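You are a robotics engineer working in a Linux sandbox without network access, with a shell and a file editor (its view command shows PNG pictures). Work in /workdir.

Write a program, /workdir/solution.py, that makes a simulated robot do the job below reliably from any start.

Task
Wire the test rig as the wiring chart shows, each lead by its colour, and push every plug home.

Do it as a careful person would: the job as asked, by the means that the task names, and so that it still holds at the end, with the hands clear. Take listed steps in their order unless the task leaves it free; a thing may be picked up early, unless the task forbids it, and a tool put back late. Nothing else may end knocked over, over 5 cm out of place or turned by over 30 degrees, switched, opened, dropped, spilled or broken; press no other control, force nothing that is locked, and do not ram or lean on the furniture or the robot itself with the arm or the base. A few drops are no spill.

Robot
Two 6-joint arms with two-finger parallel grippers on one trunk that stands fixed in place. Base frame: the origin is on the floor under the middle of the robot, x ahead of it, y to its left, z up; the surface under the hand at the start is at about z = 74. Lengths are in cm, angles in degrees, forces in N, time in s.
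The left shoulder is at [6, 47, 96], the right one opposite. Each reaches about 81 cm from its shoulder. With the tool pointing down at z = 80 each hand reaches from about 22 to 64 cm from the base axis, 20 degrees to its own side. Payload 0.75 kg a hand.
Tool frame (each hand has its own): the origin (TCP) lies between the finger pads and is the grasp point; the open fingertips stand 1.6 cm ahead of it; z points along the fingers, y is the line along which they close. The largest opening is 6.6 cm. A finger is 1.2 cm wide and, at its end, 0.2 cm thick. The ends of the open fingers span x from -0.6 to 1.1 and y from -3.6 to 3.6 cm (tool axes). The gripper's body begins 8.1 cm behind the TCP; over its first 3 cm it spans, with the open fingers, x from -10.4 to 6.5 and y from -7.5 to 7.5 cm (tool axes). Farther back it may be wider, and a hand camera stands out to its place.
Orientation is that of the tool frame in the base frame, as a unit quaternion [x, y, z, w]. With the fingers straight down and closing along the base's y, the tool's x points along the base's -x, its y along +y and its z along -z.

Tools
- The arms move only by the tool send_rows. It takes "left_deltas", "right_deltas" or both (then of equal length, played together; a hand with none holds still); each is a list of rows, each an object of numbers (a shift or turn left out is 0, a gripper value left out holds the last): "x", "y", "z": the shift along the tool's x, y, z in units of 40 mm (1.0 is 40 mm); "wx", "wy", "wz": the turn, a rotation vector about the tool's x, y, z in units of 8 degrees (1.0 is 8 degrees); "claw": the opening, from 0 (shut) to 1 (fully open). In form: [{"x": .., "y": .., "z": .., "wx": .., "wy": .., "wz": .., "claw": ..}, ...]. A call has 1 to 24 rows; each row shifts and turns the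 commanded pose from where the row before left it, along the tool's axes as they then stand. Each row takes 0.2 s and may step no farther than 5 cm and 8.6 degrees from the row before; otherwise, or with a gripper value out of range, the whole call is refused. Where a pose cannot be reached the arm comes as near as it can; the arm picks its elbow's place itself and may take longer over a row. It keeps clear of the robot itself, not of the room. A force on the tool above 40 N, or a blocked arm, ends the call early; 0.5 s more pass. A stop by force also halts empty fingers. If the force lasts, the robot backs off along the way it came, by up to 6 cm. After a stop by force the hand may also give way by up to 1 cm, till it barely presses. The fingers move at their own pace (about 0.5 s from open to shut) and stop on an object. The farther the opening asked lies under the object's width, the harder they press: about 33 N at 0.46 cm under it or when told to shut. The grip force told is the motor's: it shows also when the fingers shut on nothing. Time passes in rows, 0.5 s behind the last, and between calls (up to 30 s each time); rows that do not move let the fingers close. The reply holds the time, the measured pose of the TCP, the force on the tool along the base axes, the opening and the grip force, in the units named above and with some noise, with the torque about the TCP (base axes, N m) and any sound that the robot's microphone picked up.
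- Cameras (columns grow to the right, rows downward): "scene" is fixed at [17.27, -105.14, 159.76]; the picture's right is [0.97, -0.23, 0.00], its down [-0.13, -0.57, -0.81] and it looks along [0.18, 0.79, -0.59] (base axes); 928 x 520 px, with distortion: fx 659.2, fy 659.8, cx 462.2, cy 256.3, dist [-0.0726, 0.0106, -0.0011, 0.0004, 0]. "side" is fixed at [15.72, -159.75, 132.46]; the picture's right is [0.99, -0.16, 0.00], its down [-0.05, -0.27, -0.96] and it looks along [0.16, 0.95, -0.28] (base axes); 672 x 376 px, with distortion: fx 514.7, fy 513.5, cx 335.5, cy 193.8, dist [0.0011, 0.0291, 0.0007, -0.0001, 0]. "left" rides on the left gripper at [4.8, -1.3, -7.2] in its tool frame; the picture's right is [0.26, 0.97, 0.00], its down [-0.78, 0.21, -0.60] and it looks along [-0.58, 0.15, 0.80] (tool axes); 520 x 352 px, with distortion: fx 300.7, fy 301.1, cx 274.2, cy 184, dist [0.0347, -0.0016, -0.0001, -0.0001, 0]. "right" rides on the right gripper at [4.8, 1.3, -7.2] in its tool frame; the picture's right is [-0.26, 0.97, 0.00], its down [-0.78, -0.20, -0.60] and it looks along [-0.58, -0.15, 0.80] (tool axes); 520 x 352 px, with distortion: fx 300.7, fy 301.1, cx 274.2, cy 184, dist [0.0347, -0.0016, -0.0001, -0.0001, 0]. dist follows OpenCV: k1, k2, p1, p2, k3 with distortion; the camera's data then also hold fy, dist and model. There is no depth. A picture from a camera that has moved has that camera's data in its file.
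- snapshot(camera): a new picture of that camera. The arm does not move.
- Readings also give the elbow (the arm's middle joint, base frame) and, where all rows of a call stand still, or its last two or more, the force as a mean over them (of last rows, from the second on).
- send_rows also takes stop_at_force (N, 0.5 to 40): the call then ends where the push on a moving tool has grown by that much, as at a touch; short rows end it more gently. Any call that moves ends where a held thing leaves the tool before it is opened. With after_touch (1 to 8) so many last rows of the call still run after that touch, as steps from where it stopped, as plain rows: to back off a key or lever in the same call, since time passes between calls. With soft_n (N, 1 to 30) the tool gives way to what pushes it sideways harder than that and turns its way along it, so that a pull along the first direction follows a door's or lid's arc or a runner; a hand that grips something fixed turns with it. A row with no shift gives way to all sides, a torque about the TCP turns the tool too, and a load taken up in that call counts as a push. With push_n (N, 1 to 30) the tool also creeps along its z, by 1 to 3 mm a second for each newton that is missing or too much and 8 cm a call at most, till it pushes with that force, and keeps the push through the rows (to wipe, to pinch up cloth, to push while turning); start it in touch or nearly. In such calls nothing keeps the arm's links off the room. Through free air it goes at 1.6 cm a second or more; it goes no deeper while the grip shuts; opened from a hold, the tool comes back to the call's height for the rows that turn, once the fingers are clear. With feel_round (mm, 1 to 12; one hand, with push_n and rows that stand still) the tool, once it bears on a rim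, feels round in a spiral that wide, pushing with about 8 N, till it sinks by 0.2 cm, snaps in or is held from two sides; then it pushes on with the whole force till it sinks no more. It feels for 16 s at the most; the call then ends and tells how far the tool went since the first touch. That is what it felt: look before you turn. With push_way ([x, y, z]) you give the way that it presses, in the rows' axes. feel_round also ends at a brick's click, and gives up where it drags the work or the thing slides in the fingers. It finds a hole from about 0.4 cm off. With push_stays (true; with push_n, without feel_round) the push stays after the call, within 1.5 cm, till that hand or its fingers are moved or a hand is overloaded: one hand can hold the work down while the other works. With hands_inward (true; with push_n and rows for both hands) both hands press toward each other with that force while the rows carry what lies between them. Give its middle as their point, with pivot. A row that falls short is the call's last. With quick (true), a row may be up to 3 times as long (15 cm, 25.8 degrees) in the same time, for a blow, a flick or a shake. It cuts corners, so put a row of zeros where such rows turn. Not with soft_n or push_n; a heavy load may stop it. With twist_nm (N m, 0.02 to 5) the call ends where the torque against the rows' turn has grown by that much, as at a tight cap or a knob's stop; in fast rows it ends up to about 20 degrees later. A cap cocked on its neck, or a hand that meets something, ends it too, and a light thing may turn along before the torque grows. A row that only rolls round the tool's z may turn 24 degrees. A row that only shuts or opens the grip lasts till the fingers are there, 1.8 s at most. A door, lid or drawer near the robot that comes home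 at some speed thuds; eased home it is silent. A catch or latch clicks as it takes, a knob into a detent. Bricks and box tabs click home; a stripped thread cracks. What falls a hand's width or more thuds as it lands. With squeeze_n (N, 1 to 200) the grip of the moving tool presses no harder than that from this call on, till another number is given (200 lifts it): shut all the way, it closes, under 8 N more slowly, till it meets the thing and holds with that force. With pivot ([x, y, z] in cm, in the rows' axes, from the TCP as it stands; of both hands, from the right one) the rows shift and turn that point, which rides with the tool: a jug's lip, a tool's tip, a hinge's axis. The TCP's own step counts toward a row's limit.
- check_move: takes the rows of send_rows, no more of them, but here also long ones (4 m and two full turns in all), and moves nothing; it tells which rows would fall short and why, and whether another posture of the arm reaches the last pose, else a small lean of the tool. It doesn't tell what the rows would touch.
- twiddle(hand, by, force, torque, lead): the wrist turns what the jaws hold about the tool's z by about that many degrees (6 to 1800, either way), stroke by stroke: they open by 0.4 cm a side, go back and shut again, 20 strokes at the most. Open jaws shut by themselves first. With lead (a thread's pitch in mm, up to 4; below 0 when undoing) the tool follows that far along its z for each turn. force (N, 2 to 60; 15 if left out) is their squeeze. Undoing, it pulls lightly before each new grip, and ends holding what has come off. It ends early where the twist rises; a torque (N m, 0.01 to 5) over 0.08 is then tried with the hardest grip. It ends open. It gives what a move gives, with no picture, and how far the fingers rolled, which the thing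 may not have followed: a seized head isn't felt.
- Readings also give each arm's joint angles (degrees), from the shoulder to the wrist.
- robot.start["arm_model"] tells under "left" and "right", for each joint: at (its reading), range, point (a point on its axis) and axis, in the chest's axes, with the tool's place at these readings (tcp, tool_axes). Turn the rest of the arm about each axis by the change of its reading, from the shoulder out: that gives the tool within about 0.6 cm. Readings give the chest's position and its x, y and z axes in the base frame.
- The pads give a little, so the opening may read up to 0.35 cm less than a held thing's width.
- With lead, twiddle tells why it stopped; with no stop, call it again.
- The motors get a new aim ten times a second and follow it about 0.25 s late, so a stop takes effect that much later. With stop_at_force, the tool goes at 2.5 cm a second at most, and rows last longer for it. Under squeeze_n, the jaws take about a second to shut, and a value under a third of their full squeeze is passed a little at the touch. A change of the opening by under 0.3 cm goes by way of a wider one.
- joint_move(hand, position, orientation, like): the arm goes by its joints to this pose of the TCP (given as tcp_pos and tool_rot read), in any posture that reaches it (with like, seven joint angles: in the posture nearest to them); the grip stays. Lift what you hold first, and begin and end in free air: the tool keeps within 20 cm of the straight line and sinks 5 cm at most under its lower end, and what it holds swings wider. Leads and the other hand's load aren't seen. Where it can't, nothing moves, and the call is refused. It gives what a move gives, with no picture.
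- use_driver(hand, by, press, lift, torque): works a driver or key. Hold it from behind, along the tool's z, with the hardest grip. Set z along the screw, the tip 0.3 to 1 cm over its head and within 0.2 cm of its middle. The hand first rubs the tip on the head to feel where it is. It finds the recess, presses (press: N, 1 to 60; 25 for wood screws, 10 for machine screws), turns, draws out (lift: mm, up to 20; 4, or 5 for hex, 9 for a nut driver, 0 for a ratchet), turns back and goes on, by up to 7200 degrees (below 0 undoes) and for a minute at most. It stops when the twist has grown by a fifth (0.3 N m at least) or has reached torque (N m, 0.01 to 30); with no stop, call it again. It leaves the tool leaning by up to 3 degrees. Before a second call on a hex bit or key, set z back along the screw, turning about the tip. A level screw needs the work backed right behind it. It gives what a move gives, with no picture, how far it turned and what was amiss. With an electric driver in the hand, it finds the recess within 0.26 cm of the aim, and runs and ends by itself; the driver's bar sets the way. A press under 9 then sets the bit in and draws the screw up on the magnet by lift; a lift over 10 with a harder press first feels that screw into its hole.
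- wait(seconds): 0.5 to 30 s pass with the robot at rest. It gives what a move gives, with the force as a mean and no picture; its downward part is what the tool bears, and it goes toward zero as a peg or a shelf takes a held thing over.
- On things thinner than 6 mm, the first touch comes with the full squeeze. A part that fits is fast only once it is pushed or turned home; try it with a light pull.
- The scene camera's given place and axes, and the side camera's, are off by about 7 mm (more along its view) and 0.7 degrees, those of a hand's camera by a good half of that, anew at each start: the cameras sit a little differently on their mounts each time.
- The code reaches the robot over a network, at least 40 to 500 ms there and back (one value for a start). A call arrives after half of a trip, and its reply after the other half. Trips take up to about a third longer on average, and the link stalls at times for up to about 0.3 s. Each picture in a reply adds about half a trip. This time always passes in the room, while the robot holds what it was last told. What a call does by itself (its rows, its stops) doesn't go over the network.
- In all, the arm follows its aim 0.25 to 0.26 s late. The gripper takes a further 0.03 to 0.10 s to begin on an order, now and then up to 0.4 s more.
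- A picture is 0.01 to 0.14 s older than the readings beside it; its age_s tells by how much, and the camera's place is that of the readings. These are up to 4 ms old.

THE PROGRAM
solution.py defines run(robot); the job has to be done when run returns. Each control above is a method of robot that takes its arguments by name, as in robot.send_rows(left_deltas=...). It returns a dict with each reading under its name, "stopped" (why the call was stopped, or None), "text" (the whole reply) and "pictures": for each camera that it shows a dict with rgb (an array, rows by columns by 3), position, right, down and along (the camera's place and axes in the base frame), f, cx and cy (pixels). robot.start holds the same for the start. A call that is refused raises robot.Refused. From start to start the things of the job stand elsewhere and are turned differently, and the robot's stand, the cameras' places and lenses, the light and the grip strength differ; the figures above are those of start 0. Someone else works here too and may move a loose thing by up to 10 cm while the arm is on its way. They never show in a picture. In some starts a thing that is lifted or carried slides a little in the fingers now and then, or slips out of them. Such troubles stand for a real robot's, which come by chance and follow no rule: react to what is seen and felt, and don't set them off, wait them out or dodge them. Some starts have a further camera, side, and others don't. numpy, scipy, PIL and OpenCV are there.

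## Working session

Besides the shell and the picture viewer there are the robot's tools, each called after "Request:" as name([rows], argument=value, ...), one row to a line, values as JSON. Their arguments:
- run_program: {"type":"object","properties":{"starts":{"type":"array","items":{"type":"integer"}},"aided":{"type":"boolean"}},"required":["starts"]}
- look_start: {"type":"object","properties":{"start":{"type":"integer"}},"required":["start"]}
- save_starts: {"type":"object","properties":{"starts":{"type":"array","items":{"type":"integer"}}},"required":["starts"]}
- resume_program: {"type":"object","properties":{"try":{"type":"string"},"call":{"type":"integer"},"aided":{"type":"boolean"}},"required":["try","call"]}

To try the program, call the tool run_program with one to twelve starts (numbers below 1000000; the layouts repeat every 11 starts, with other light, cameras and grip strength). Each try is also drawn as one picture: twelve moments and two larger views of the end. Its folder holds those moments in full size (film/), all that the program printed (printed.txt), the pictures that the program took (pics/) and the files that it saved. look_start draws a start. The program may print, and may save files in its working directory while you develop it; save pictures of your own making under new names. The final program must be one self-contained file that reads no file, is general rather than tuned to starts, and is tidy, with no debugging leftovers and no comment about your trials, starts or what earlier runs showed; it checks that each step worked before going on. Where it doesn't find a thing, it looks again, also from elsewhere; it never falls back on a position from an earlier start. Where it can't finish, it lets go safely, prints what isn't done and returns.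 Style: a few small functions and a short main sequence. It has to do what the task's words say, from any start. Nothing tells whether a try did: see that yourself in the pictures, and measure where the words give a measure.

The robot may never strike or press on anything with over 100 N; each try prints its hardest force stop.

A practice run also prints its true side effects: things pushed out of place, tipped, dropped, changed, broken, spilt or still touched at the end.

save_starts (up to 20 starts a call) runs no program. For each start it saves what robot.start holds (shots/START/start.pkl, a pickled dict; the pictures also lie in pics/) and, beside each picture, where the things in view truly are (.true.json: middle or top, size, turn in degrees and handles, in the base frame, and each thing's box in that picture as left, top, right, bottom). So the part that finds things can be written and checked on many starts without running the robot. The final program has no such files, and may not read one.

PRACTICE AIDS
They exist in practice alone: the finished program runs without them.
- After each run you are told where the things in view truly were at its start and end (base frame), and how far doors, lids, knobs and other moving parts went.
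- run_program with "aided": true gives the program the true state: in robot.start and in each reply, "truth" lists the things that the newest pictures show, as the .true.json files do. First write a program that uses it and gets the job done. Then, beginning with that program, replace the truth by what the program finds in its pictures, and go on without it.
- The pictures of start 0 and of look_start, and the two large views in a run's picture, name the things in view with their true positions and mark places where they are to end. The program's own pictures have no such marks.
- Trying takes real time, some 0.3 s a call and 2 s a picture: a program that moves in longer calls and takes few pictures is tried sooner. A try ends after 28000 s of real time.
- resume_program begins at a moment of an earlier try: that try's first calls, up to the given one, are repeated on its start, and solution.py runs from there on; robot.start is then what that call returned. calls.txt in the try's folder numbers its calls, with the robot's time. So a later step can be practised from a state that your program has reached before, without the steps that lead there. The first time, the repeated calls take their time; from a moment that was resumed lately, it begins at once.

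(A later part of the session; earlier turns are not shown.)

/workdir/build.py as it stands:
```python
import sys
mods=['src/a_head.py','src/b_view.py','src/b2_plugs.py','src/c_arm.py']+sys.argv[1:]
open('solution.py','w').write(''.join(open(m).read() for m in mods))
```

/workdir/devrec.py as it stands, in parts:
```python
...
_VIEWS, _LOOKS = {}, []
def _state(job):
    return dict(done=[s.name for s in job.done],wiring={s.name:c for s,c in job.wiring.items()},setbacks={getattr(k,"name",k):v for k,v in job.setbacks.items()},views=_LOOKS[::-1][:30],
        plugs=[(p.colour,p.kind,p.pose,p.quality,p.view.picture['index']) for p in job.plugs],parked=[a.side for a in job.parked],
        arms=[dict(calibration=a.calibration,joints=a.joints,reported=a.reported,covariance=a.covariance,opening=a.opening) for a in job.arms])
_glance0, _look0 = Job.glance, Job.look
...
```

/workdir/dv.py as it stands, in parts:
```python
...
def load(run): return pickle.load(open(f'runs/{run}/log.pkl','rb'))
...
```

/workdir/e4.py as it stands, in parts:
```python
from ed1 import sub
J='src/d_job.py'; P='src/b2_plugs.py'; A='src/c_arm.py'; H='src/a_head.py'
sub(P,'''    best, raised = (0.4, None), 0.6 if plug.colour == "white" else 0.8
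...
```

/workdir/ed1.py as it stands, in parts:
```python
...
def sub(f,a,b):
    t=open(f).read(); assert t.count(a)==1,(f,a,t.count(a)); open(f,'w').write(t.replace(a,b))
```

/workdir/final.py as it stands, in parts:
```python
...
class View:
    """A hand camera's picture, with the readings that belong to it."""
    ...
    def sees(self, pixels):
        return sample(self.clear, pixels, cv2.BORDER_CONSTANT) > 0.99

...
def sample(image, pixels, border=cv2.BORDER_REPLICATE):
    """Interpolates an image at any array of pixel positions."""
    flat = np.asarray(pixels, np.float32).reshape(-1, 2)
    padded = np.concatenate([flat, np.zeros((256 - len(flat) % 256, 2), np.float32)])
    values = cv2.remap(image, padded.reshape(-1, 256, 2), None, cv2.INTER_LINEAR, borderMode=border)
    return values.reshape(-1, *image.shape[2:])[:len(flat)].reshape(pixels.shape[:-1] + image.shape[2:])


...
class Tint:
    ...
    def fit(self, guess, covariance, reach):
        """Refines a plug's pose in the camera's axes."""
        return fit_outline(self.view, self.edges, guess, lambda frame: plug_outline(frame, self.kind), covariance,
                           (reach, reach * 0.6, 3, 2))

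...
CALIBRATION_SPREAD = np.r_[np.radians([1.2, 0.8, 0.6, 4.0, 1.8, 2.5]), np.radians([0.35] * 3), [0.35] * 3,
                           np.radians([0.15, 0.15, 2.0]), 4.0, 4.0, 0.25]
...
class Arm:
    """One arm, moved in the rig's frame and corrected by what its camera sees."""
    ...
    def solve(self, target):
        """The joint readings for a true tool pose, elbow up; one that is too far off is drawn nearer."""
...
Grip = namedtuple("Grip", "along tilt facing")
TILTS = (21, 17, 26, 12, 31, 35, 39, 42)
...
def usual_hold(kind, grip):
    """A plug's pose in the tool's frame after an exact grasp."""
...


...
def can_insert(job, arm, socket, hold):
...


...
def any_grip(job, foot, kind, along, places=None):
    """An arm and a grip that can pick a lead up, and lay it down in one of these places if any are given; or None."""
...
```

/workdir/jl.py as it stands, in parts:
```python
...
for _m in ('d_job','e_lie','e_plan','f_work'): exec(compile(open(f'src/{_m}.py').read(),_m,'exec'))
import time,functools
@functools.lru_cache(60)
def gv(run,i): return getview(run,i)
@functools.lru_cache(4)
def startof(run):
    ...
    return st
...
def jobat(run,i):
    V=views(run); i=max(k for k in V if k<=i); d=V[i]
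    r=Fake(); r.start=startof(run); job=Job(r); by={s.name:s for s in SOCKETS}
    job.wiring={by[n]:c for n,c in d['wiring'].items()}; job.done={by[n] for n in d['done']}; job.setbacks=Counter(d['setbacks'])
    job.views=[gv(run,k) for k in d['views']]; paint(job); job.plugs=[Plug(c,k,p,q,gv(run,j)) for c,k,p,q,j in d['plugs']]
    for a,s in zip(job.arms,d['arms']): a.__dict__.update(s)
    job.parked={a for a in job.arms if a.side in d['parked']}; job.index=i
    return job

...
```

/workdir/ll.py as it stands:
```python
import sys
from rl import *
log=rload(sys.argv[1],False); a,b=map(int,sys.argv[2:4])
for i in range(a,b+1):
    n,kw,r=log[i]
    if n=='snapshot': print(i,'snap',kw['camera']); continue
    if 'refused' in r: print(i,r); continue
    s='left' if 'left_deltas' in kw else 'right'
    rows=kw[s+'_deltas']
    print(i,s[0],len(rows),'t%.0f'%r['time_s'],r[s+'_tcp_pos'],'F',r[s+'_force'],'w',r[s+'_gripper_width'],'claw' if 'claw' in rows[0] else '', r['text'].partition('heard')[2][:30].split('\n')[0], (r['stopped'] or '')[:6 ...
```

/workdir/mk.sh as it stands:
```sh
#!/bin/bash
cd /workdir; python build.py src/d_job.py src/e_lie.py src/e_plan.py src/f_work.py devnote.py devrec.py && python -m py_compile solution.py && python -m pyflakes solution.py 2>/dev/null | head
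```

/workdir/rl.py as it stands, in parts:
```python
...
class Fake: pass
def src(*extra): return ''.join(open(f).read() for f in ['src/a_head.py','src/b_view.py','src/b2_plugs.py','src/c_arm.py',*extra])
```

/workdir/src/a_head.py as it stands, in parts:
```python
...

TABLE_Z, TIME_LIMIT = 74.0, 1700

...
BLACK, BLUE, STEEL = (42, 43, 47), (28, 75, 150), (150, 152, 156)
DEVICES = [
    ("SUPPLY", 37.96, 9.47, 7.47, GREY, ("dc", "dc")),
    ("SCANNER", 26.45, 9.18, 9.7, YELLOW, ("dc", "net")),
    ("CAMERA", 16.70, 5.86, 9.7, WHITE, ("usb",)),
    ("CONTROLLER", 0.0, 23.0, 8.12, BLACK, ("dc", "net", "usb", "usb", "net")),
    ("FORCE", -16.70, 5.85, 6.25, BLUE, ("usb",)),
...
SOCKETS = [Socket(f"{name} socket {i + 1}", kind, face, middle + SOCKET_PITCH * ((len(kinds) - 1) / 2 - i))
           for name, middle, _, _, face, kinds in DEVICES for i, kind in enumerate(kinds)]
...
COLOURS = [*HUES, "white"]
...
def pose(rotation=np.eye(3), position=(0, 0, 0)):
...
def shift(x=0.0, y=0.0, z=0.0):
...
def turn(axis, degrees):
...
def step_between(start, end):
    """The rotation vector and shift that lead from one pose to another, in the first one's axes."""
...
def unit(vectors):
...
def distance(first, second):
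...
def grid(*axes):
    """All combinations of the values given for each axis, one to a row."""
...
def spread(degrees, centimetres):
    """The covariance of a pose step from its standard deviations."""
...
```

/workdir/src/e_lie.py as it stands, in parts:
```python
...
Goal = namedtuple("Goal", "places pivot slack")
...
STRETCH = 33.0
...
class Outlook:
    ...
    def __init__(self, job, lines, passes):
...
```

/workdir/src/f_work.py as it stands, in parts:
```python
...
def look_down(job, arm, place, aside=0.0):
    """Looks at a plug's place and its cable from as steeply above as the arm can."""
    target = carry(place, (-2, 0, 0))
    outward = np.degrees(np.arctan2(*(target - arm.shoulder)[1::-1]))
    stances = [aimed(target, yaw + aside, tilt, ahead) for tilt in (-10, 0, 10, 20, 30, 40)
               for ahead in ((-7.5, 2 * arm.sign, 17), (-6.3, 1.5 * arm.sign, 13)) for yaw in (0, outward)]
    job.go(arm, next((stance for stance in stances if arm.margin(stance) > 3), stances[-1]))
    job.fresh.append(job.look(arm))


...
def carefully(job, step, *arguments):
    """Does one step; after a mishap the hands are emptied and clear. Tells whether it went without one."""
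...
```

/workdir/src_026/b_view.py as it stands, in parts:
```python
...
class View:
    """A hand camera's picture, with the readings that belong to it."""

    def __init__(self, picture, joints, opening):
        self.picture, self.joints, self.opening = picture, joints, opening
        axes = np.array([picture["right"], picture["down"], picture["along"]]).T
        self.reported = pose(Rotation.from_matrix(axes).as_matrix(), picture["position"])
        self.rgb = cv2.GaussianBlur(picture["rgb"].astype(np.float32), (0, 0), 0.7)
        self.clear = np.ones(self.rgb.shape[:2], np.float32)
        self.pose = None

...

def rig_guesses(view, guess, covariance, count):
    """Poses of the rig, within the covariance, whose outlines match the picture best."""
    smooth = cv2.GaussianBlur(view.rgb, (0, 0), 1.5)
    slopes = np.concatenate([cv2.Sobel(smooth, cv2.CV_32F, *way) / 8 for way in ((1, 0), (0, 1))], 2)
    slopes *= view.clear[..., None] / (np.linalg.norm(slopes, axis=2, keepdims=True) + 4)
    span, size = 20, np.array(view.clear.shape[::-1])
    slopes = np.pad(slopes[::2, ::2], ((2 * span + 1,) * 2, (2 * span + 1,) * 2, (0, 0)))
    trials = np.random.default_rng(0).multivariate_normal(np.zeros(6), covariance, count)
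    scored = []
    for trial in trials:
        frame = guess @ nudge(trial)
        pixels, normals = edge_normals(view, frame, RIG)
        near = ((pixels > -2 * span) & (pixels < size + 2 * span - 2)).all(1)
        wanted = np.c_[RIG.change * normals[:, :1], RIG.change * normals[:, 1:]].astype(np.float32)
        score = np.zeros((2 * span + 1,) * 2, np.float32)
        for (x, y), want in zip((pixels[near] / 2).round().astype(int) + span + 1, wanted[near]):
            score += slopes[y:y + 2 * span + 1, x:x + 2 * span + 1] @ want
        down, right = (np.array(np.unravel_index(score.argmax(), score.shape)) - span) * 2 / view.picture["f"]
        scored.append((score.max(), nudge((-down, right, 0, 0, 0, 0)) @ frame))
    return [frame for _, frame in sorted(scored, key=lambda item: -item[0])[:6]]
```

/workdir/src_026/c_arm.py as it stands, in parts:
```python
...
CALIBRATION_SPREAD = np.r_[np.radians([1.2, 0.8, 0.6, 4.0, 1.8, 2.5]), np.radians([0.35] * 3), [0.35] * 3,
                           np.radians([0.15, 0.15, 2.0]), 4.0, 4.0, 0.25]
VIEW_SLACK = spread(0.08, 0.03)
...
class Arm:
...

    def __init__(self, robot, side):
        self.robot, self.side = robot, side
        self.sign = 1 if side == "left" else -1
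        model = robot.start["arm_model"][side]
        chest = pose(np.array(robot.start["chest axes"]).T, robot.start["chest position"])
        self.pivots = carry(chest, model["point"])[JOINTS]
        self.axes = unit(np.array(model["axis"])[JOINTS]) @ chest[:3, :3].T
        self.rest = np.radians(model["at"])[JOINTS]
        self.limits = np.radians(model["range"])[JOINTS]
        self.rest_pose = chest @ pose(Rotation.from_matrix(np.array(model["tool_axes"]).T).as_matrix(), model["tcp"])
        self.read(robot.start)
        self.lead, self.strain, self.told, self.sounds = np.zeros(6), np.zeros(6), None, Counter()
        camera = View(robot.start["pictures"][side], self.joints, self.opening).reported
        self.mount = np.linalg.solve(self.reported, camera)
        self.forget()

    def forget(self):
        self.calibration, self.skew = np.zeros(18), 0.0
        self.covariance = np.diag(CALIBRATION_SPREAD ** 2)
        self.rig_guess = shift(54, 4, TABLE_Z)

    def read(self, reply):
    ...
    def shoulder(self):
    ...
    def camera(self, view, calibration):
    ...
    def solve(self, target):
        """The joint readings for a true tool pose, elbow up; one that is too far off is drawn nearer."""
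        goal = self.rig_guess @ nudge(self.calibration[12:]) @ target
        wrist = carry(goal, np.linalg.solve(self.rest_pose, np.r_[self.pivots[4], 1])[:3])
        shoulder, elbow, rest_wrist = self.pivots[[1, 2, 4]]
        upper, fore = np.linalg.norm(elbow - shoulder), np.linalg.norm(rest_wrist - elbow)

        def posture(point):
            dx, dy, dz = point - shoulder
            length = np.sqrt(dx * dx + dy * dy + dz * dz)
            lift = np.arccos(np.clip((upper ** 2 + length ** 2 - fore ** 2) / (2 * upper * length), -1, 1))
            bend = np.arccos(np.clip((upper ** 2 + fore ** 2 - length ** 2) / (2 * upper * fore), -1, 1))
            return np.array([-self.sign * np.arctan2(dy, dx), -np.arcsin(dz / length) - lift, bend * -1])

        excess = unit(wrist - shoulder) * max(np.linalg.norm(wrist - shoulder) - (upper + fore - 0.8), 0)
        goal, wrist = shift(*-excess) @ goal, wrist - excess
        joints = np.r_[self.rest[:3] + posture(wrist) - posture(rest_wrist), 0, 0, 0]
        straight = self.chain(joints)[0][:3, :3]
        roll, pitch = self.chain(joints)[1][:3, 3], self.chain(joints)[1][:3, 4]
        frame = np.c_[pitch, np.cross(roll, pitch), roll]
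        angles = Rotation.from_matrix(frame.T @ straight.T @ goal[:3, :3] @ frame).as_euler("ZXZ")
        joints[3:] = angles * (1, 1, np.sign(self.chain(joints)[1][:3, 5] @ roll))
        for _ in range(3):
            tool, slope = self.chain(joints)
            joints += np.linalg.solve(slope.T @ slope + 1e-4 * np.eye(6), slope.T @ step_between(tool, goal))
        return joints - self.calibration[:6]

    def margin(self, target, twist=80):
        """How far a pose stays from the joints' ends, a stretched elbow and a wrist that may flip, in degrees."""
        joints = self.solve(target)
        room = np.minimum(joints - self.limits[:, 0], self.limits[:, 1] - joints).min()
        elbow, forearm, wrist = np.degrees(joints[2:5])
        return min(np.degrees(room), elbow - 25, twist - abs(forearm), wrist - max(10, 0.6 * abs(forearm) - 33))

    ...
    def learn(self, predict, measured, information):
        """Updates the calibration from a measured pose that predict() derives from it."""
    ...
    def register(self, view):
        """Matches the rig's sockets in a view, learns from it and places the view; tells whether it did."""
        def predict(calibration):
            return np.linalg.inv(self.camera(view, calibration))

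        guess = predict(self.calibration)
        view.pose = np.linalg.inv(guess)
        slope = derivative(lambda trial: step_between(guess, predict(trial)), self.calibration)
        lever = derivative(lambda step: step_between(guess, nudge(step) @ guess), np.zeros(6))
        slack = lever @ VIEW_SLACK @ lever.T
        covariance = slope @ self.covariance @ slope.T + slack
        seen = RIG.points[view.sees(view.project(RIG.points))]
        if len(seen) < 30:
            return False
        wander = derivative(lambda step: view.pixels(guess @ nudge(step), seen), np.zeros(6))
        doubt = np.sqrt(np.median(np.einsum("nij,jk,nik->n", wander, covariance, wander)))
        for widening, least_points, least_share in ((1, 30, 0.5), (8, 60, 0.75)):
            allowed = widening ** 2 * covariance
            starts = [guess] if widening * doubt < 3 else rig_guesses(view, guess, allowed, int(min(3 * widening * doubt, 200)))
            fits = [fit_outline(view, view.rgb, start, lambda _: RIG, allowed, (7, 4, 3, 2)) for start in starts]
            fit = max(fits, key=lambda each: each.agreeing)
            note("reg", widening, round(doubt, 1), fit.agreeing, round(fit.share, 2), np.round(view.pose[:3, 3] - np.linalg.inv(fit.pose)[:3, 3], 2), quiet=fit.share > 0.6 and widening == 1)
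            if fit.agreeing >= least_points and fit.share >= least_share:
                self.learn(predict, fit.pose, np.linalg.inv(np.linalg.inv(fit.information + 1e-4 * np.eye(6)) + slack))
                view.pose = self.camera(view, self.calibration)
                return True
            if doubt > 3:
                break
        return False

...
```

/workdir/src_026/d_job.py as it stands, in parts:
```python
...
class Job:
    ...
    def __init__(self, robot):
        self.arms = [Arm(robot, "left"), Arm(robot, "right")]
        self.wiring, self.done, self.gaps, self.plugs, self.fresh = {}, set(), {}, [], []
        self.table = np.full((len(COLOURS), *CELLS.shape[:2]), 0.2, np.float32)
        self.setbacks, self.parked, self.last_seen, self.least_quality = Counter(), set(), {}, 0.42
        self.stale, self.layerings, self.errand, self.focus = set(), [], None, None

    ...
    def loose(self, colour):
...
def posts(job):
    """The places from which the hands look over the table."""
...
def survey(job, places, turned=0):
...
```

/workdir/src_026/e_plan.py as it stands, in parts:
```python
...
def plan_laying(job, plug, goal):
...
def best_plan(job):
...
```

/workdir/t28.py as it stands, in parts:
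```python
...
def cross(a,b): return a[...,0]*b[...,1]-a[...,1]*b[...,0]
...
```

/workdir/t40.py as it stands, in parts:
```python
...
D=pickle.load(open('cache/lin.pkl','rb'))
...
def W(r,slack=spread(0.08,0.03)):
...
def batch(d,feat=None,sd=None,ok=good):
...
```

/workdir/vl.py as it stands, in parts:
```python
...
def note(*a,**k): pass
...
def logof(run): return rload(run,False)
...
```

```bash
cd /workdir && python - <<'E'
import re,glob,numpy as np
n=0
for f in sorted(glob.glob('/workdir/runs/02[456]_start*/notes.txt')):
    for l in open(f):
        t=l.split()
        if t[1]=='DO': do=l
        if t[1]=='down':
            n+=1; v=np.array(re.findall(r'\[(.*?)\]',l)[0].split(),float)
            if np.hypot(*v[:2])>0.35: print(f[14:25],v,do[:110].strip())
print(n)
E
```

```text
024_start45 [ 0.34 -0.27  0.16] 366 DO left (-0.40 26 False) True True 0.00 blue [-10.92  15.91   0.68] -20.19 -0.91 4.40
024_start47 [0.27 0.24 0.13] 578 DO right (-0.40 21 False) True True 0.00 yellow [ -8.16 -47.04   0.62] -44.86 -1.15 -36.32
024_start48 [ 0.37 -0.19  0.14] 53 DO left (-0.40 16 False) True True 0.00 orange [-11.31  14.15   0.66] -28.16 0.15 (CLEAR FOLD [-10.31  22.7
024_start52 [0.38 0.12 0.04] 850 DO right (-0.40 16 False) False False 1.97 yellow [-15.59 -29.92   0.63] -74.19 0.06 -36.32
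024_start54 [-0.14  0.43 -0.32] 157 DO left (-0.40 16 False) True True 0.00 purple [-4.34 10.64  1.93] -5.11 -19.93 (CLEAR [-7.  -2.5])
024_start54 [ 0.2  -0.32  0.15] 640 DO left (-0.40 16 False) True False 2.00 purple [-10.72   1.1    0.6 ] -108.60 -0.58 -16.70
025_start57 [-0.35 -0.03 -0.1 ] 365 DO left (-0.40 21 False) True True 0.00 orange [-11.14  12.93   0.66] -67.87 -0.46 28.65
025_start57 [-0.21  0.31  0.06] 541 DO left (-0.40 17 False) True True 0.00 red [-7.35 46.2   0.66] 6.03 -0.40 35.76
025_start59 [0.16 0.37 0.16] 119 DO right (-0.40 16 False) True True 0.00 yellow [ -6.54 -22.41   0.61] -34.33 0.14 (CLEAR [ -7.  -50.5])
025_start60 [-0.35 -0.05 -0.09] 54 DO right (-0.40 16 False) True True 0.00 green [ -8.79 -43.06   0.69] -18.46 -0.89 (CLEAR [ -7.  -47.5])
025_start63 [ 0.37 -0.11  0.14] 135 DO left (-0.40 16 False) True True 0.00 blue [-4.23 27.59  0.7 ] -13.05 -1.00 (CLEAR [-7.  24.5])
025_start63 [0.36 0.01 0.18] 299 DO left (-0.40 21 False) True True 0.00 blue [-7.48 24.01  0.7 ] -11.95 -1.08 4.40
026_start66 [ 0.28 -0.34  0.22] 401 DO left (-0.40 17 False) True True 0.00 blue [-14.03  15.36   0.7 ] -39.23 -1.37 4.40
026_start66 [-0.32 -0.17 -0.16] 484 DO left (-0.40 35 False) True True 0.00 white [-10.23 -10.92   0.84] -54.24 6.01 0.00
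026_start67 [-0.09  0.37  0.06] 54 DO right (-0.40 26 False) True True 0.00 white [-8.28 -8.57  0.59] -19.15 -1.46 (CLEAR FOLD [-5.21  2.13])
026_start67 [ 0.32 -0.23  0.16] 383 DO left (-3.30 2 False) True False 2.60 blue [-13.64  19.37   0.7 ] 3.08 -0.04 24.25
026_start67 [-0.18  0.37 -0.04] 408 DO left (-0.40 21 False) True True 0.00 blue [-18.31  23.38   0.7 ] 15.83 -1.12 24.25
026_start67 [ 0.25  0.25 -0.15] 494 DO left (-0.40 39 False) True True 0.00 white [-10.39 -12.     0.56] -60.51 3.78 0.00
026_start69 [-0.28 -0.31  0.09] 334 DO left (-0.40 21 False) True True 0.00 orange [-10.78  -0.42   0.64] -51.52 0.83 40.16
026_start70 [0.3  0.2  0.15] 676 DO right (-0.40 21 False) True True 0.00 yellow [ -8.76 -49.31   0.6 ] -73.35 0.18 -36.32
026_start71 [ 0.32 -0.19  0.11] 67 DO left (-0.40 16 False) True True 0.00 red [-10.39  38.41   0.64] -38.02 0.49 (CLEAR [-7. 46.])
026_start74 [ 0.43 -0.08  0.22] 97 DO left (-0.40 16 False) False False 1.78 red [-13.08  37.28   0.66] -38.81 0.18 (CLEAR [-7. 46.])
026_start74 [ 0.35 -0.06  0.16] 112 DO left (-0.40 16 False) True True 0.40 red [-13.77  42.3    0.66] -21.96 0.33 (CLEAR [-7. 46.])
026_start74 [0.35 0.12 0.17] 287 DO right (-0.40 21 False) True True 0.00 yellow [ -6.05 -22.77   0.61] 16.19 -0.40 -28.61
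026_start74 [ 0.33 -0.2   0.92] 357 DO left (-0.40 26 False) True True 1.20 purple [-7.38  3.59  0.59] 48.10 0.94 -4.40
026_start74 [0.32 0.19 0.14] 561 DO right (-0.40 21 False) True True 0.00 green [ -7.48 -46.68   0.69] -46.53 -0.74 -8.80
026_start76 [-0.32 -0.25 -0.16] 168 DO right (-0.40 16 False) True True 0.00 white [ -4.69 -13.68   0.59] 32.31 -0.98 (CLEAR [ -7.  -27.5])
026_start76 [ 0.22 -0.39  0.17] 357 DO left (-0.40 21 False) True True 0.00 blue [-7.58 20.54  0.69] -39.12 -0.74 4.40
026_start87 [0.35 0.15 0.1 ] 168 DO right (-0.40 16 False) True True 0.00 white [ -5.34 -13.98   0.89] 31.21 0.04 (CLEAR [ -7.  -27.5])
834
```

```bash
cd /workdir && cat > t45.py <<'E'
from t40 import *
out=[]
for key,d in D.items():
    run,side=key; C=pickle.load(open(f'cache/{run}.pkl','rb')); r0=Fake(); r0.start=startof(run); arm=Arm(r0,side); n=side=='right'
    rows,x,e,chi=batch(d,ok=lambda r:r['share']>0.75 and r['n']>=40); L=logof(run)
    for r,c in zip(rows,chi):
        c0=C[r['k']]; s=step_between(c0['arms'][n]['reported']@arm.mount,c0['reported'])
        out.append((c,np.linalg.norm(s[3:]),np.degrees(np.linalg.norm(s[:3])),L[r['k']][2]['pictures'][side]['age_s'],int(run[-2:])))
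o=np.array(out); print(o[o[:,0]>20])
for lo,hi in ((0,.03),(.03,.06),(.06,.1),(.1,.15),(.15,.2),(.2,.3),(.3,.5),(.5,9)):
    m=(o[:,1]>=lo)&(o[:,1]<hi); print(lo,m.sum(),m.any() and np.percentile(o[m,0],[50,90,100]))
E
python t45.py; python - <<'E'
import pickle
for s in range(66,77):
    L=pickle.load(open(f'/workdir/runs/026_start{s}/log.pkl','rb'))
    d=[L[i][2]['time_s']-L[i-1][2]['time_s']-0.2*len(list(L[i][1].values())[0]) for i in range(2,len(L)) if L[i][0]==L[i-1][0]=='send_rows']
    import numpy as np; print(s,np.round(np.percentile(d,[10,50]),2),end=' ')
E
```

```text
[[  21.85    0.07    0.18    0.05   44.  ]
 [ 751.15    0.03    0.13    0.04   44.  ]
 [ 190.63    0.09    0.14    0.03   44.  ]
 [ 347.54    0.07    0.09    0.04   44.  ]
 [1475.77    0.12    0.17    0.14   50.  ]
 [  24.67    0.06    0.11    0.03   53.  ]
 [  22.27    0.04    0.1     0.02   54.  ]
 [1566.93    0.07    0.12    0.13   55.  ]
 [  60.14    0.37    0.35    0.12   55.  ]
 [1023.49    0.06    0.13    0.12   55.  ]
 [ 292.73    0.05    0.09    0.1    55.  ]
 [  24.94    0.03    0.12    0.03   56.  ]
 [  24.72    0.09    0.07    0.02   57.  ]
 [  21.13    0.07    0.1     0.04   58.  ]
 [  29.62    0.11    0.07    0.04   61.  ]
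 [  25.48    0.07    0.1     0.04   62.  ]
 [  27.93    0.05    0.16    0.03   63.  ]
 [  48.35    0.18    0.25    0.13   64.  ]
 [ 972.67    0.04    0.13    0.04   66.  ]
 [1833.17    0.09    0.11    0.03   66.  ]
 [  25.39    0.08    0.06    0.03   66.  ]
 [  21.95    0.02    0.19    0.05   72.  ]
 [  27.26    0.04    0.16    0.05   75.  ]]
0 891 [  0.68   2.74 751.15]
0.03 2204 [  0.78   2.92 972.67]
0.06 1062 [   0.98    4.2  1833.17]
0.1 214 [   1.33    5.69 1475.77]
0.15 47 [ 1.53  4.27 48.35]
0.2 5 [0.86 1.57 1.63]
0.3 1 [60.14 60.14 60.14]
0.5 0 False
66 [0.6 0.7] 67 [0.7 0.7] 68 [0.7 0.8] 69 [0.5 0.6] 70 [0.5 0.6] 71 [0.5 0.6] 72 [0.9 1. ] 73 [0.6 0.6] 74 [0.8 0.9] 75 [1.  1.1] 76 [0.5 0.6] 
```

```bash
cd /workdir && cat > t46.py <<'E'
from t40 import *
def sim(d,qj,qr,slack,gate):
    rows=[r for r in d['rows'] if r['share']>0.6 and r['n']>=30]
    P=CALIBRATION_SPREAD.copy(); P[6:12]*=0.3; P=np.diag(P**2); x=np.r_[-d['cal'][:6],np.zeros(12)]; out=[]
    Q=np.diag(np.r_[np.radians(qj)*np.array([1,1,1,2,2,2]),np.zeros(9),[qr]*3]**2)
    for i,r in enumerate(rows):
        P=P+Q; J=r['J']; R=np.linalg.inv(W(r,slack)); e=r['res']+J@x; S=J@P@J.T+R; chi=e@np.linalg.solve(S,e)
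        cam=np.linalg.inv(r['pose'])[:3,3]
        if i>8 and r['n']>=50 and cam[2]<20 and np.degrees(r['q'][2])>32:
            p=np.array([0,cam[1],3.0]); v=np.cross(e[:3],p)+e[3:]; out.append(v)
        if i>4 and chi>gate: continue
        K=P@J.T@np.linalg.inv(S); x=x-K@e; P=P-K@J@P
    return np.array(out)
for qj,qr,slack,gate in [(0,0,(0.08,0.03),1e9),(0,0,(0.08,0.03),60),(0.01,0,(0.08,0.03),60),(0.02,0,(0.08,0.03),60),(0.04,0,(0.08,0.03),60),(0,0.01,(0.08,0.03),60),(0.02,0.01,(0.08,0.03),60),(0.02,0,(0.08,0.03),1e9),(0,0,(0.04,0.015),200),(0.02,0,(0.04,0.015),100)]:
    o={k:sim(d,qj,qr,spread(*slack),gate) for k,d in D.items()}
    a=np.concatenate([v for k,v in o.items() if int(k[0][-2:])%11 or k[1]=='right']); b=np.concatenate([v for k,v in o.items() if not(int(k[0][-2:])%11 or k[1]=='right')])
    print(qj,qr,slack,gate,len(a),(a**2).mean(0)**.5*10,np.percentile(abs(a),99,axis=0)*10,'bad',(b**2).mean(0)**.5*10)
E
python t46.py
```

```text
0 0 (0.08, 0.03) 1000000000.0 1317 [0.54 0.35 0.44] [1.83 1.09 1.22] bad [0.79 1.19 0.72]
0 0 (0.08, 0.03) 60 1317 [0.54 0.35 0.44] [1.83 1.09 1.22] bad [0.6  0.36 0.34]
0.01 0 (0.08, 0.03) 60 1317 [0.54 0.34 0.44] [1.85 1.09 1.26] bad [0.59 0.37 0.34]
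0.02 0 (0.08, 0.03) 60 1317 [0.54 0.35 0.45] [1.86 1.1  1.3 ] bad [0.59 0.37 0.36]
0.04 0 (0.08, 0.03) 60 1317 [0.56 0.36 0.47] [1.86 1.11 1.38] bad [0.63 0.47 0.54]
0 0.01 (0.08, 0.03) 60 1317 [0.53 0.34 0.44] [1.85 1.09 1.23] bad [0.58 0.38 0.33]
0.02 0.01 (0.08, 0.03) 60 1317 [0.54 0.35 0.45] [1.83 1.12 1.31] bad [0.58 0.39 0.36]
0.02 0 (0.08, 0.03) 1000000000.0 1317 [0.55 0.35 0.47] [1.86 1.12 1.33] bad [0.86 1.27 1.34]
0 0 (0.04, 0.015) 200 1317 [0.55 0.34 0.44] [1.86 1.09 1.27] bad [0.61 0.39 0.34]
0.02 0 (0.04, 0.015) 100 1317 [0.56 0.35 0.45] [1.89 1.04 1.32] bad [0.6  0.41 0.37]
```

```bash
cd /workdir && python - <<'E'
from ed1 import sub
sub('src/c_arm.py','(upper + fore - 0.8)','(upper + fore - 1.2)')
sub('src/c_arm.py','def margin(self, target, twist=80):','def margin(self, target, twist=80, bend=33):')
sub('src/c_arm.py','elbow - 25, twist','elbow - bend, twist')
sub('src/f_work.py','arm.margin(stance) > 3','arm.margin(stance, bend=0) > 3')
sub('src/c_arm.py','''                self.learn(predict, fit.pose, np.linalg.inv(np.linalg.inv(fit.information + 1e-4 * np.eye(6)) + slack))
                view.pose = self.camera(view, self.calibration)
                return True
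''','''                step = step_between(guess, fit.pose)
                self.surprises = self.surprises + 1 if step @ np.linalg.solve(covariance, step) > 60 else 0
                note("surprise", self.surprises, quiet=not self.surprises)
                if 0 < self.surprises < 3:
                    view.pose = np.linalg.inv(fit.pose)
                    return True
                self.covariance = self.covariance * (16 if self.surprises and doubt < 3 else 1)
                self.learn(predict, fit.pose, np.linalg.inv(np.linalg.inv(fit.information + 1e-4 * np.eye(6)) + slack))
                view.pose = self.camera(view, self.calibration)
                return True
''')
sub('src/c_arm.py','self.calibration, self.skew = np.zeros(18), 0.0','self.calibration, self.skew, self.surprises = np.zeros(18), 0.0, 0')
sub('src/c_arm.py','''"""Matches the rig's sockets in a view, learns from it and places the view; tells whether it did."""''','''"""Matches the rig's sockets in a view and places the view; tells whether it did.

        The calibration learns from each match, but from an unlikely one only if several come in a row.
        """''')
E
cat > t47.py <<'E'
from jl import *
np.set_printoptions(precision=2,suppress=True,linewidth=220)
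for run in ('026_start66','026_start72','026_start73','026_start71'):
    job=jobat(run,60); print(run,[a.shoulder.round(1) for a in job.arms])
    for s in SOCKETS[6:10]:
        print(' ',s.y,{a.side:[t for t in TILTS if can_insert(job,a,s,usual_hold(s.kind,Grip(-0.4,t,False))@turn('y',-8)) and can_insert(job,a,s,usual_hold(s.kind,Grip(-0.4,t,False)))] for a in job.arms})
    mid=np.mean([a.shoulder[1] for a in job.arms])
    for x in (-3,-7,-12):
        print('  x',x,[(yaw,''.join(str(int(any_grip(job,shift(x,mid+dy)@turn('z',yaw),'usb',-0.4) is not None)) for dy in (-3,-1.5,0,1.5,3))) for yaw in (0,30,60,90,180)])
E
python t47.py; ./nt.sh 026_start74 340 385 | cut -c1-200;  ./nt.sh 026_start73 489 545 | cut -c1-250
```

```text
026_start66 [array([-48.3,  45.1,  22.4]), array([-49.6, -48.6,  22. ])]
  4.4 {'left': [21, 26, 31, 35, 39, 42], 'right': []}
  0.0 {'left': [35, 39, 42], 'right': []}
  -4.4 {'left': [], 'right': [35, 39, 42]}
  -8.8 {'left': [], 'right': [21, 26, 31, 35, 39, 42]}
  x -3 [(0, '11111'), (30, '11111'), (60, '00000'), (90, '00000'), (180, '11111')]
  x -7 [(0, '11111'), (30, '11111'), (60, '11111'), (90, '10001'), (180, '11111')]
  x -12 [(0, '11111'), (30, '11111'), (60, '11111'), (90, '11111'), (180, '11111')]
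026_start72 [array([-50. ,  40.5,  21.9]), array([-50.1, -53.6,  22.2])]
  4.4 {'left': [21, 26, 31, 35, 39, 42], 'right': []}
  0.0 {'left': [26, 31, 35, 39, 42], 'right': []}
  -4.4 {'left': [39, 42], 'right': []}
  -8.8 {'left': [], 'right': [39, 42]}
  x -3 [(0, '11011'), (30, '11111'), (60, '00000'), (90, '00000'), (180, '11011')]
  x -7 [(0, '11111'), (30, '11111'), (60, '11111'), (90, '10000'), (180, '11111')]
  x -12 [(0, '11111'), (30, '11111'), (60, '11111'), (90, '11111'), (180, '11111')]
026_start73 [array([-44.9,  40.6,  22. ]), array([-44.7, -53.3,  22.1])]
  4.4 {'left': [21, 26, 31, 35, 39, 42], 'right': []}
  0.0 {'left': [21, 26, 31, 35, 39, 42], 'right': []}
  -4.4 {'left': [26, 31, 35, 39, 42], 'right': [39, 42]}
  -8.8 {'left': [39, 42], 'right': [21, 26, 31, 35, 39, 42]}
  x -3 [(0, '11111'), (30, '11111'), (60, '00000'), (90, '00000'), (180, '11111')]
  x -7 [(0, '11111'), (30, '11111'), (60, '11111'), (90, '11111'), (180, '11111')]
  x -12 [(0, '11111'), (30, '11111'), (60, '11111'), (90, '11111'), (180, '11111')]
026_start71 [array([-44.2,  45.5,  22.2]), array([-44.4, -48.5,  21.9])]
  4.4 {'left': [21, 26, 31, 35, 39, 42], 'right': []}
  0.0 {'left': [26, 31, 35, 39, 42], 'right': [35, 39, 42]}
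  -4.4 {'left': [42], 'right': [21, 26, 31, 35, 39, 42]}
  -8.8 {'left': [], 'right': [21, 26, 31, 35, 39, 42]}
  x -3 [(0, '11111'), (30, '11111'), (60, '00000'), (90, '00000'), (180, '11111')]
  x -7 [(0, '11111'), (30, '11111'), (60, '11111'), (90, '11111'), (180, '11111')]
  x -12 [(0, '11111'), (30, '11111'), (60, '11111'), (90, '11111'), (180, '11111')]

345 DO left (0.50 31 F) T T 0.70 purple [-7.46  3.71  0.58] 46.67 2.36 -4.40
349 MISHAP a finger came down on something
357 DO left (-0.40 26 F) T T 1.20 purple [-7.38  3.59  0.59] 48.10 0.94 -4.40
361 MISHAP a finger came down on something
376 survey or(-7,35,5) or(-8,41,11) re(-8,51,12) re(-7,46,4) bl(-8,25,-10) bl(-7,30,-2) wh(-10,-13,-29) wh(-5,0,-3) pu(-7,3,49) gr
381 DO left (-0.40 26 F) T T 2.40 purple [-7.23  3.41  0.58] 49.85 0.77 -4.40

489 DO left (-0.80 21 F) T T 1.60 orange [-7.32  3.13  0.66] -3.60 -0.38 28.65 g1.18 back
505 MISS (0 0) [-0.04 -0.03  0.04] 6 [ 0.02 -0.13 -0.18] 8 [ 0.05 -0.15 -0.22]
512 MISS (0 0.15) [ 0.06 -0.06  0.08] 6 [ 0.01 -0.2  -0.02] 8 [ 0.04 -0.2  -0.09]
522 MISS (-0.20 0) [-0.01 -0.1   0.02] 6 [ 0.08 -0.26 -0.02] 8 [ 0.12 -0.29 -0.1 ] 10 [ 0.12 -0.3  -0.11]
530 MISS (0.20 0) [ 0.06 -0.04 -0.04] 6 [0.1  0.08 0.08] 8 [0.13 0.07 0.04] 10 [0.13 0.06 0.03]
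```

```bash
cd /workdir && python sg.py 2 1.3 026_start74:343,345,357,381 2>&1 | tail -1; python ll.py 026_start74 345 351 | cut -c1-250; cat sg.py | head -20
```

```text
345 snap left
346 l 5 t648 [43.85, 11.23, 80.71] F [0.4, -2.0, 1.8] w 2.89 claw  
347 l 3 t649 [43.53, 10.88, 78.62] F [-0.6, 1.3, 2.9] w 2.89   
348 l 3 t650 [44.11, 10.88, 77.75] F [-5.4, 8.6, 3.3] w 2.89   
349 l 5 t652 [44.0, 11.03, 77.02] F [-2.1, 3.6, 13.3] w 2.83   
350 l 1 t653 [43.94, 11.03, 77.0] F [-4.0, 5.4, 11.5] w 4.13 claw  
351 l 3 t655 [42.8, 10.05, 78.47] F [0.6, -0.2, -4.9] w 4.23   
"""python sg.py cols scale RUN:i,... : raw last snapshot at or before each call, upright"""
import sys,glob
from rl import *
ims=[]
for a in sys.argv[3:]:
    run,ii=a.split(':'); run=run if '_' in run else sorted(glob.glob(f'runs/*_start{run}'))[-1][5:]; log=rload(run,False)
    for i in map(int,ii.split(',')):
        while log[i][0]!='snapshot': i-=1
        im=cv2.imread(list(log[i][2]['pictures'].values())[0]['file'])[::-1,::-1].copy()
        cv2.putText(im,f'{run.split("start")[1]}:{i}',(4,22),0,0.8,(0,255,255),2); ims.append(im)
mont(ims,'v/a.png',int(sys.argv[1]),float(sys.argv[2]))
```

View /workdir/v/a.png

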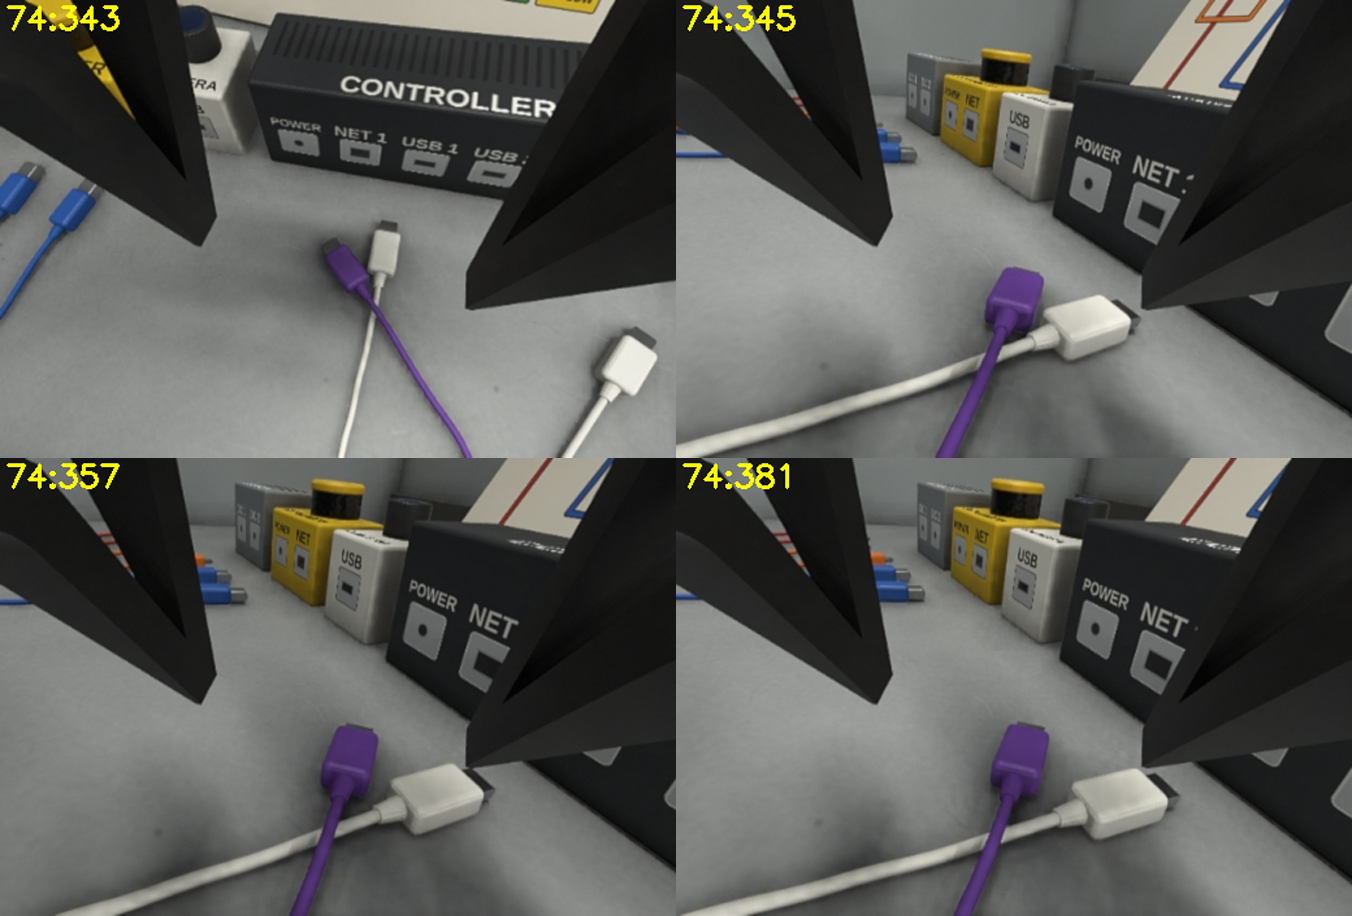

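```bash
cd /workdir && cat > t48.py <<'E'
from jl import *
import glob,os
np.set_printoptions(precision=1,suppress=True,linewidth=220)
def locate_rig(pictures):
    """Roughly where the rig stands in the base frame: where the pictures best show its row of coloured faces."""
    spots = [((x, middle + share * width, z), colour if z else STEEL) for _, middle, width, _, colour, _ in DEVICES
             for share in (-0.4, -0.2, 0, 0.2, 0.4) for x, z in ((0, 1), (0, 5), (1.5, 6), (-1.5, 0), (-3, 0))]
    points, colours = np.array(spots).transpose(1, 0, 2)
    places, score = grid(np.arange(30, 75), np.arange(-25, 26), [TABLE_Z]), 0
    for picture in pictures:
        view = View(picture)
        pixels = view.pixels(np.linalg.inv(view.reported), places[:, None] + points)
        seen, shown = view.sees(pixels)[..., None], sample(view.rgb, pixels)
        shown, wanted = (unit((each - (each * seen).sum(1, keepdims=True) / (seen.sum(1, keepdims=True) + 1e-9)).__mul__(seen).reshape(len(places), -1)) for each in (shown, colours))
        score = score + (shown * wanted).sum(1) * seen.mean((1, 2))
    return places[score.argmax()],score.max()
View.__init__.__defaults__=(None,None)
import collections; out=collections.defaultdict(list)
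for d in sorted(glob.glob('runs/02[3456]_start*')):
    run=os.path.basename(d); st=startof(run); s=int(run.split('start')[1])%11
    true=np.array([55.2 if s in (0,1,2,6,9,10) else 50.2, 6.0 if s in (3,4,6,7,8) else 1.0])+(0,0.6)
    for name,cams in (('all',list(st['pictures'])),('scene',['scene']),('hands',['left','right']),('s+h',['scene','left','right'])):
        p,sc=locate_rig([st['pictures'][c] for c in cams]); out[name].append((*(p[:2]-true),sc))
for k,v in out.items(): v=np.array(v); print(k,v.mean(0),v.std(0),v.min(0),v.max(0))
E
time python t48.py
```

```text
all [0.7 0.8 1.7] [0.8 1.2 0.2] [-1.2 -2.6  1. ] [2.8 2.4 2. ]
scene [0.6 0.3 0.7] [1.2 1.4 0.1] [-2.2 -2.6  0.5] [2.8 3.4 0.8]
hands [-0.2 -0.4  0.6] [3.8 4.4 0.1] [-10.2 -10.6   0.5] [5.8 7.4 0.7]
s+h [0.9 1.2 1.1] [1.1 1.4 0.1] [-2.2 -2.6  0.8] [2.8 5.4 1.3]
real	0m41.236s
user	0m39.225s
sys	0m3.987s
```

```bash
cd /workdir && python - <<'E'
from ed1 import sub
sub('src/b_view.py','def __init__(self, picture, joints, opening):','def __init__(self, picture, joints=None, opening=None):')
sub('src/b_view.py','''"""A hand camera's picture, with the readings that belong to it."""''','''"""A picture, with the readings of the hand that took it."""''')
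sub('src/b_view.py','''def rig_guesses(''','''def locate_rig(pictures):
    """Roughly where the rig stands in the base frame: where the pictures best show its row of coloured devices."""
    spots = [((x, middle + share * width, z), colour if z else STEEL)
             for _, middle, width, _, colour, _ in DEVICES for share in np.linspace(-0.4, 0.4, 5)
             for x, z in ((0, 1), (0, 5), (1.5, 6), (-1.5, 0), (-3, 0))]
    points, colours = np.array(spots).transpose(1, 0, 2)
    places, scores = grid(np.arange(30, 75), np.arange(-25, 26), [TABLE_Z]), 0
    for view in map(View, pictures):
        shown = sample(view.rgb, view.pixels(np.linalg.inv(view.reported), places[:, None] + points))
        scores += unit((shown - shown.mean(1, keepdims=True)).reshape(len(places), -1)) @ colours.ravel()
    return shift(*places[scores.argmax()])


def rig_guesses(''')
E
cat > t48.py <<'E'
from jl import *
import glob,os
np.set_printoptions(precision=1,suppress=True,linewidth=220)
import collections; out=collections.defaultdict(list)
for d in sorted(glob.glob('runs/02[023456]_start*')):
    run=os.path.basename(d); st=startof(run); s=int(run.split('start')[1])%11
    true=np.array([55.2 if s in (0,1,2,6,9,10) else 50.2, 6.0 if s in (3,4,6,7,8) else 1.0])+(0,0.6)
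    for name,cams in (('all',list(st['pictures'])),('scene',['scene']),('fixed',[c for c in st['pictures'] if c in('scene','side')])):
        p=locate_rig([st['pictures'][c] for c in cams]); out[name].append(p[:2,3]-true)
for k,v in out.items(): v=np.array(v); print(k,len(v),v.mean(0),v.std(0),v.min(0),v.max(0))
E
time python t48.py
```

```text
all 67 [0.8 0.9] [0.8 1.1] [-1.2 -2.6] [2.8 2.4]
scene 67 [0.6 0.2] [1.1 1.5] [-2.2 -3.6] [2.8 3.4]
fixed 67 [0.7 0.5] [0.9 1.2] [-2.2 -2.6] [2.8 3.4]
real	0m34.627s
user	1m2.335s
sys	0m3.900s
```

```bash
cd /workdir && python - <<'E'
from ed1 import sub
sub('src/c_arm.py','''    def __init__(self, robot, side):
        self.robot, self.side = robot, side
''','''    def __init__(self, robot, side, rig_guess):
        self.robot, self.side, self.rig_guess = robot, side, rig_guess
''')
sub('src/c_arm.py','        self.rig_guess = shift(54, 4, TABLE_Z)\n','')
sub('src/c_arm.py','4.0, 4.0, 0.25]','3.0, 3.0, 0.25]')
sub('src/d_job.py','''        self.arms = [Arm(robot, "left"), Arm(robot, "right")]
''','''        rig = locate_rig(robot.start["pictures"].values())
        self.arms = [Arm(robot, side, rig) for side in ("left", "right")]
''')
sub('src/a_head.py','74.0, 1700','74.0, 2600')
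sub('devrec.py','opening=a.opening) for a','opening=a.opening,rig_guess=a.rig_guess) for a')
sub('jl.py','a.__dict__.update(s)','a.__dict__.update({"rig_guess":shift(54,4,74),**s})')
sub('jl.py','import time,functools','import time,functools\nlocate_rig0=locate_rig\nlocate_rig=lambda p: shift(54,4,74)')
E
cat > devscr.py <<'E'

# ---- dev: lay the leads anew before the job, to practise on other layouts
def _scramble(job):
    global plans
    rng = np.random.default_rng(int(job.arms[0].robot.start["pictures"]["scene"]["rgb"].astype(np.int64).sum()))
    survey(job, posts(job))
    mids = {c: np.mean([p.pose[1, 3] for p in job.loose(c)]) for c in COLOURS if len(job.loose(c)) == 2}
    moves, taken = [], []
    for n, colour in enumerate(rng.permutation(list(mids))[:5]):
        colour = str(colour)
        for _ in range(200):
            y = mids[colour] + rng.uniform(2, 12) * rng.choice((-1, 1))
            centre = shift(rng.uniform(-16, -4), y) @ turn("z", rng.uniform(-35, 35))
            places = [centre @ shift(y=side) for side in (3.1, -3.1)]
            near = min(abs(y - m) for c, m in mids.items() if c != colour)
            if (-44 < y < 47 and near < rng.uniform(3, 12) and all(p[0, 3] < -3.5 for p in places)
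                    and all(distance(p, q) > 3 for p in places for q in taken + [o.pose for o in job.plugs if o.colour != colour])):
                break
        taken += places
        times = np.sort(n + rng.uniform(0, 3, 2))
        moves += [(t, colour, end, places[end]) for t, end in zip(times, (0, 1) if y > mids[colour] else (1, 0))]
        mids[colour] = y
    usual = plans
    for _, colour, end, place in sorted(moves, key=lambda m: m[0]):
        def plans(job):
            ends = job.loose(colour)
            if len(ends) == 2:
                yield plan_laying(job, ends[end], Goal([place], ends[1 - end].pose, STRETCH))
        for _ in range(2):
            if len(job.loose(colour)) < 2:
                carefully(job, search)
            plan = best_plan(job)
            if plan and np.hypot(*(plan.plug.pose - place)[:2, 3]) > 3.5:
                note("SCR", colour, end, place[:2, 3])
                carefully(job, attempt, plan)
    plans = usual
    job.plugs, job.fresh, job.setbacks, job.last_seen, job.stale, job.layerings = [], [], Counter(), {}, set(), []
    job.table[:] = 0.2; job.errand = job.focus = None; del _LOOKS[:]
    note("SCRAMBLED", max(a.reply["time_s"] for a in job.arms))
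_wire_up = wire_up
def wire_up(job):
    global TIME_LIMIT
    if not hasattr(job, "scrambled"):
        job.scrambled = True
        _scramble(job)
        TIME_LIMIT = max(a.reply["time_s"] for a in job.arms) + 1750
    _wire_up(job)
E
cat > mks.sh <<'E'
#!/bin/bash
cd /workdir; python build.py src/d_job.py src/e_lie.py src/e_plan.py src/f_work.py devnote.py devrec.py devscr.py && python -m py_compile solution.py
E
chmod +x mks.sh; ./mks.sh; cat od.py; rm -rf src_027; cp -r src src_027; cat replay.py | head -40
```

```text
"""python od.py RUNPREFIX starts... : one line a start: sequence of actions"""
import sys,re,os,glob
for run in sorted(glob.glob(f'runs/{sys.argv[1]}_start*'),key=lambda r:int(r.split('start')[1])):
    s=run.split('start')[1]
    if sys.argv[2:] and s not in sys.argv[2:]: continue
    out=[];t=0
    for l in open(run+'/notes.txt'):
        w=l.split()
        if len(w)<2: continue
        if w[1]=='PLAN': t=w[-2]
        if w[1]=='DO':
            m=re.search(r'along=(?:np.float64\()?([-\d.]+)\)?, tilt=(\d+)',l) or re.search(r'\(([-\d.]+) (\d+)',l); al=float(m.group(1))
            col=re.search(r'(red|orange|yellow|green|blue|purple|white) \[\s*([-\d.]+)\s+([-\d.]+)',l)
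            out.append(f' {w[0]}:{col.group(1)[:2]}({float(col.group(2)):.0f},{float(col.group(3)):.0f})'+(f'c{-al:.0f}' if al<-1.4 else '')+('F' if 'FOLD' in l else 'C' if 'CLEAR' in l else ''))
        elif w[1] in('IN','MISS','lay','ROLL','MISHAP','POP','GONE','PRESS','doubt'):
            out.append({'IN':'+','MISS':'m','lay':'L','ROLL':'R','MISHAP':'!','POP':' POP','GONE':' GONE','PRESS':' PRESS','doubt':' ?'}[w[1]])
    print(s,f'[{t}s]',''.join(out)[:int(os.environ.get('W',620))])
"""python replay.py RUN... : replays the run's own program on its log; stores every glance and the job's state after it -> runs/RUN/views.pkl"""
import sys,pickle,os,re,io,contextlib
from rl import *
class Refused(Exception): pass
class Replay:
    Refused=Refused
    def __init__(s,log): s.log=log; s.i=0; s.start=log[0][2]
    def __getattr__(s,name):
        def call(**kw):
            s.i+=1
            n,k,r=s.log[s.i]; assert n==name,(s.i,n,name)
            if 'refused' in r: raise Refused(r['refused'])
            if r.get('pictures'):
                r=dict(r,pictures={k:dict(p,rgb=cv2.imread(p['file'])[...,::-1].copy(),index=s.i) for k,p in r['pictures'].items()})
            return r
        return call
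for run in sys.argv[1:]:
    run,_,lim=run.partition(':')
    log=rload(run,False)[:int(lim or 900)]; text=open(f'runs/{run}/solution.py').read().split('# ---- dev recorder')[0]
    for p in log[0][2]['pictures'].values(): p['rgb']=cv2.imread(p['file'])[...,::-1].copy()
    g={'__name__':'m'}; exec(text,g); g['note']=lambda *a,**k:None
    rp=Replay(log); out={}; looks=[]; look=g['Job'].look; glance=g['Job'].glance
    def state(job):
        return dict(done=[s.name for s in job.done],wiring={s.name:c for s,c in job.wiring.items()},setbacks={getattr(k,"name",k):v for k,v in job.setbacks.items()},views=looks[::-1][:30],
            plugs=[(p.colour,p.kind,p.pose,p.quality,p.view.picture['index']) for p in job.plugs],parked=[a.side for a in job.parked],
            arms=[dict(calibration=a.calibration,joints=a.joints,reported=a.reported,covariance=a.covariance,opening=a.opening) for a in job.arms])
    def myglance(job,arm,*a,**k):
        pic,view=glance(job,arm,*a,**k)
        out[rp.i]=dict(pose=pic.pose,joints=pic.joints,opening=pic.opening,side=arm.side,tic=arm.tool_in_camera(),cal=arm.calibration,file=pic.picture['file'],lens={k:v for k,v in pic.picture.items() if k!='rgb'},kind='glance',**state(job))
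        return pic,view
    def mylook(job,arm,*a,**k):
        v=look(job,arm,*a,**k); looks.append(rp.i); out[rp.i].update(state(job),kind='look'); return v
    g['Job'].look=mylook; g['Job'].glance=myglance
    try:
        with contextlib.redirect_stdout(io.StringIO()): g['run'](rp)
    except Exception as e: print('ended',repr(e))
    pickle.dump(out,open(f'runs/{run}/views.pkl','wb')); print(run,rp.i,len(log),len(out))
```

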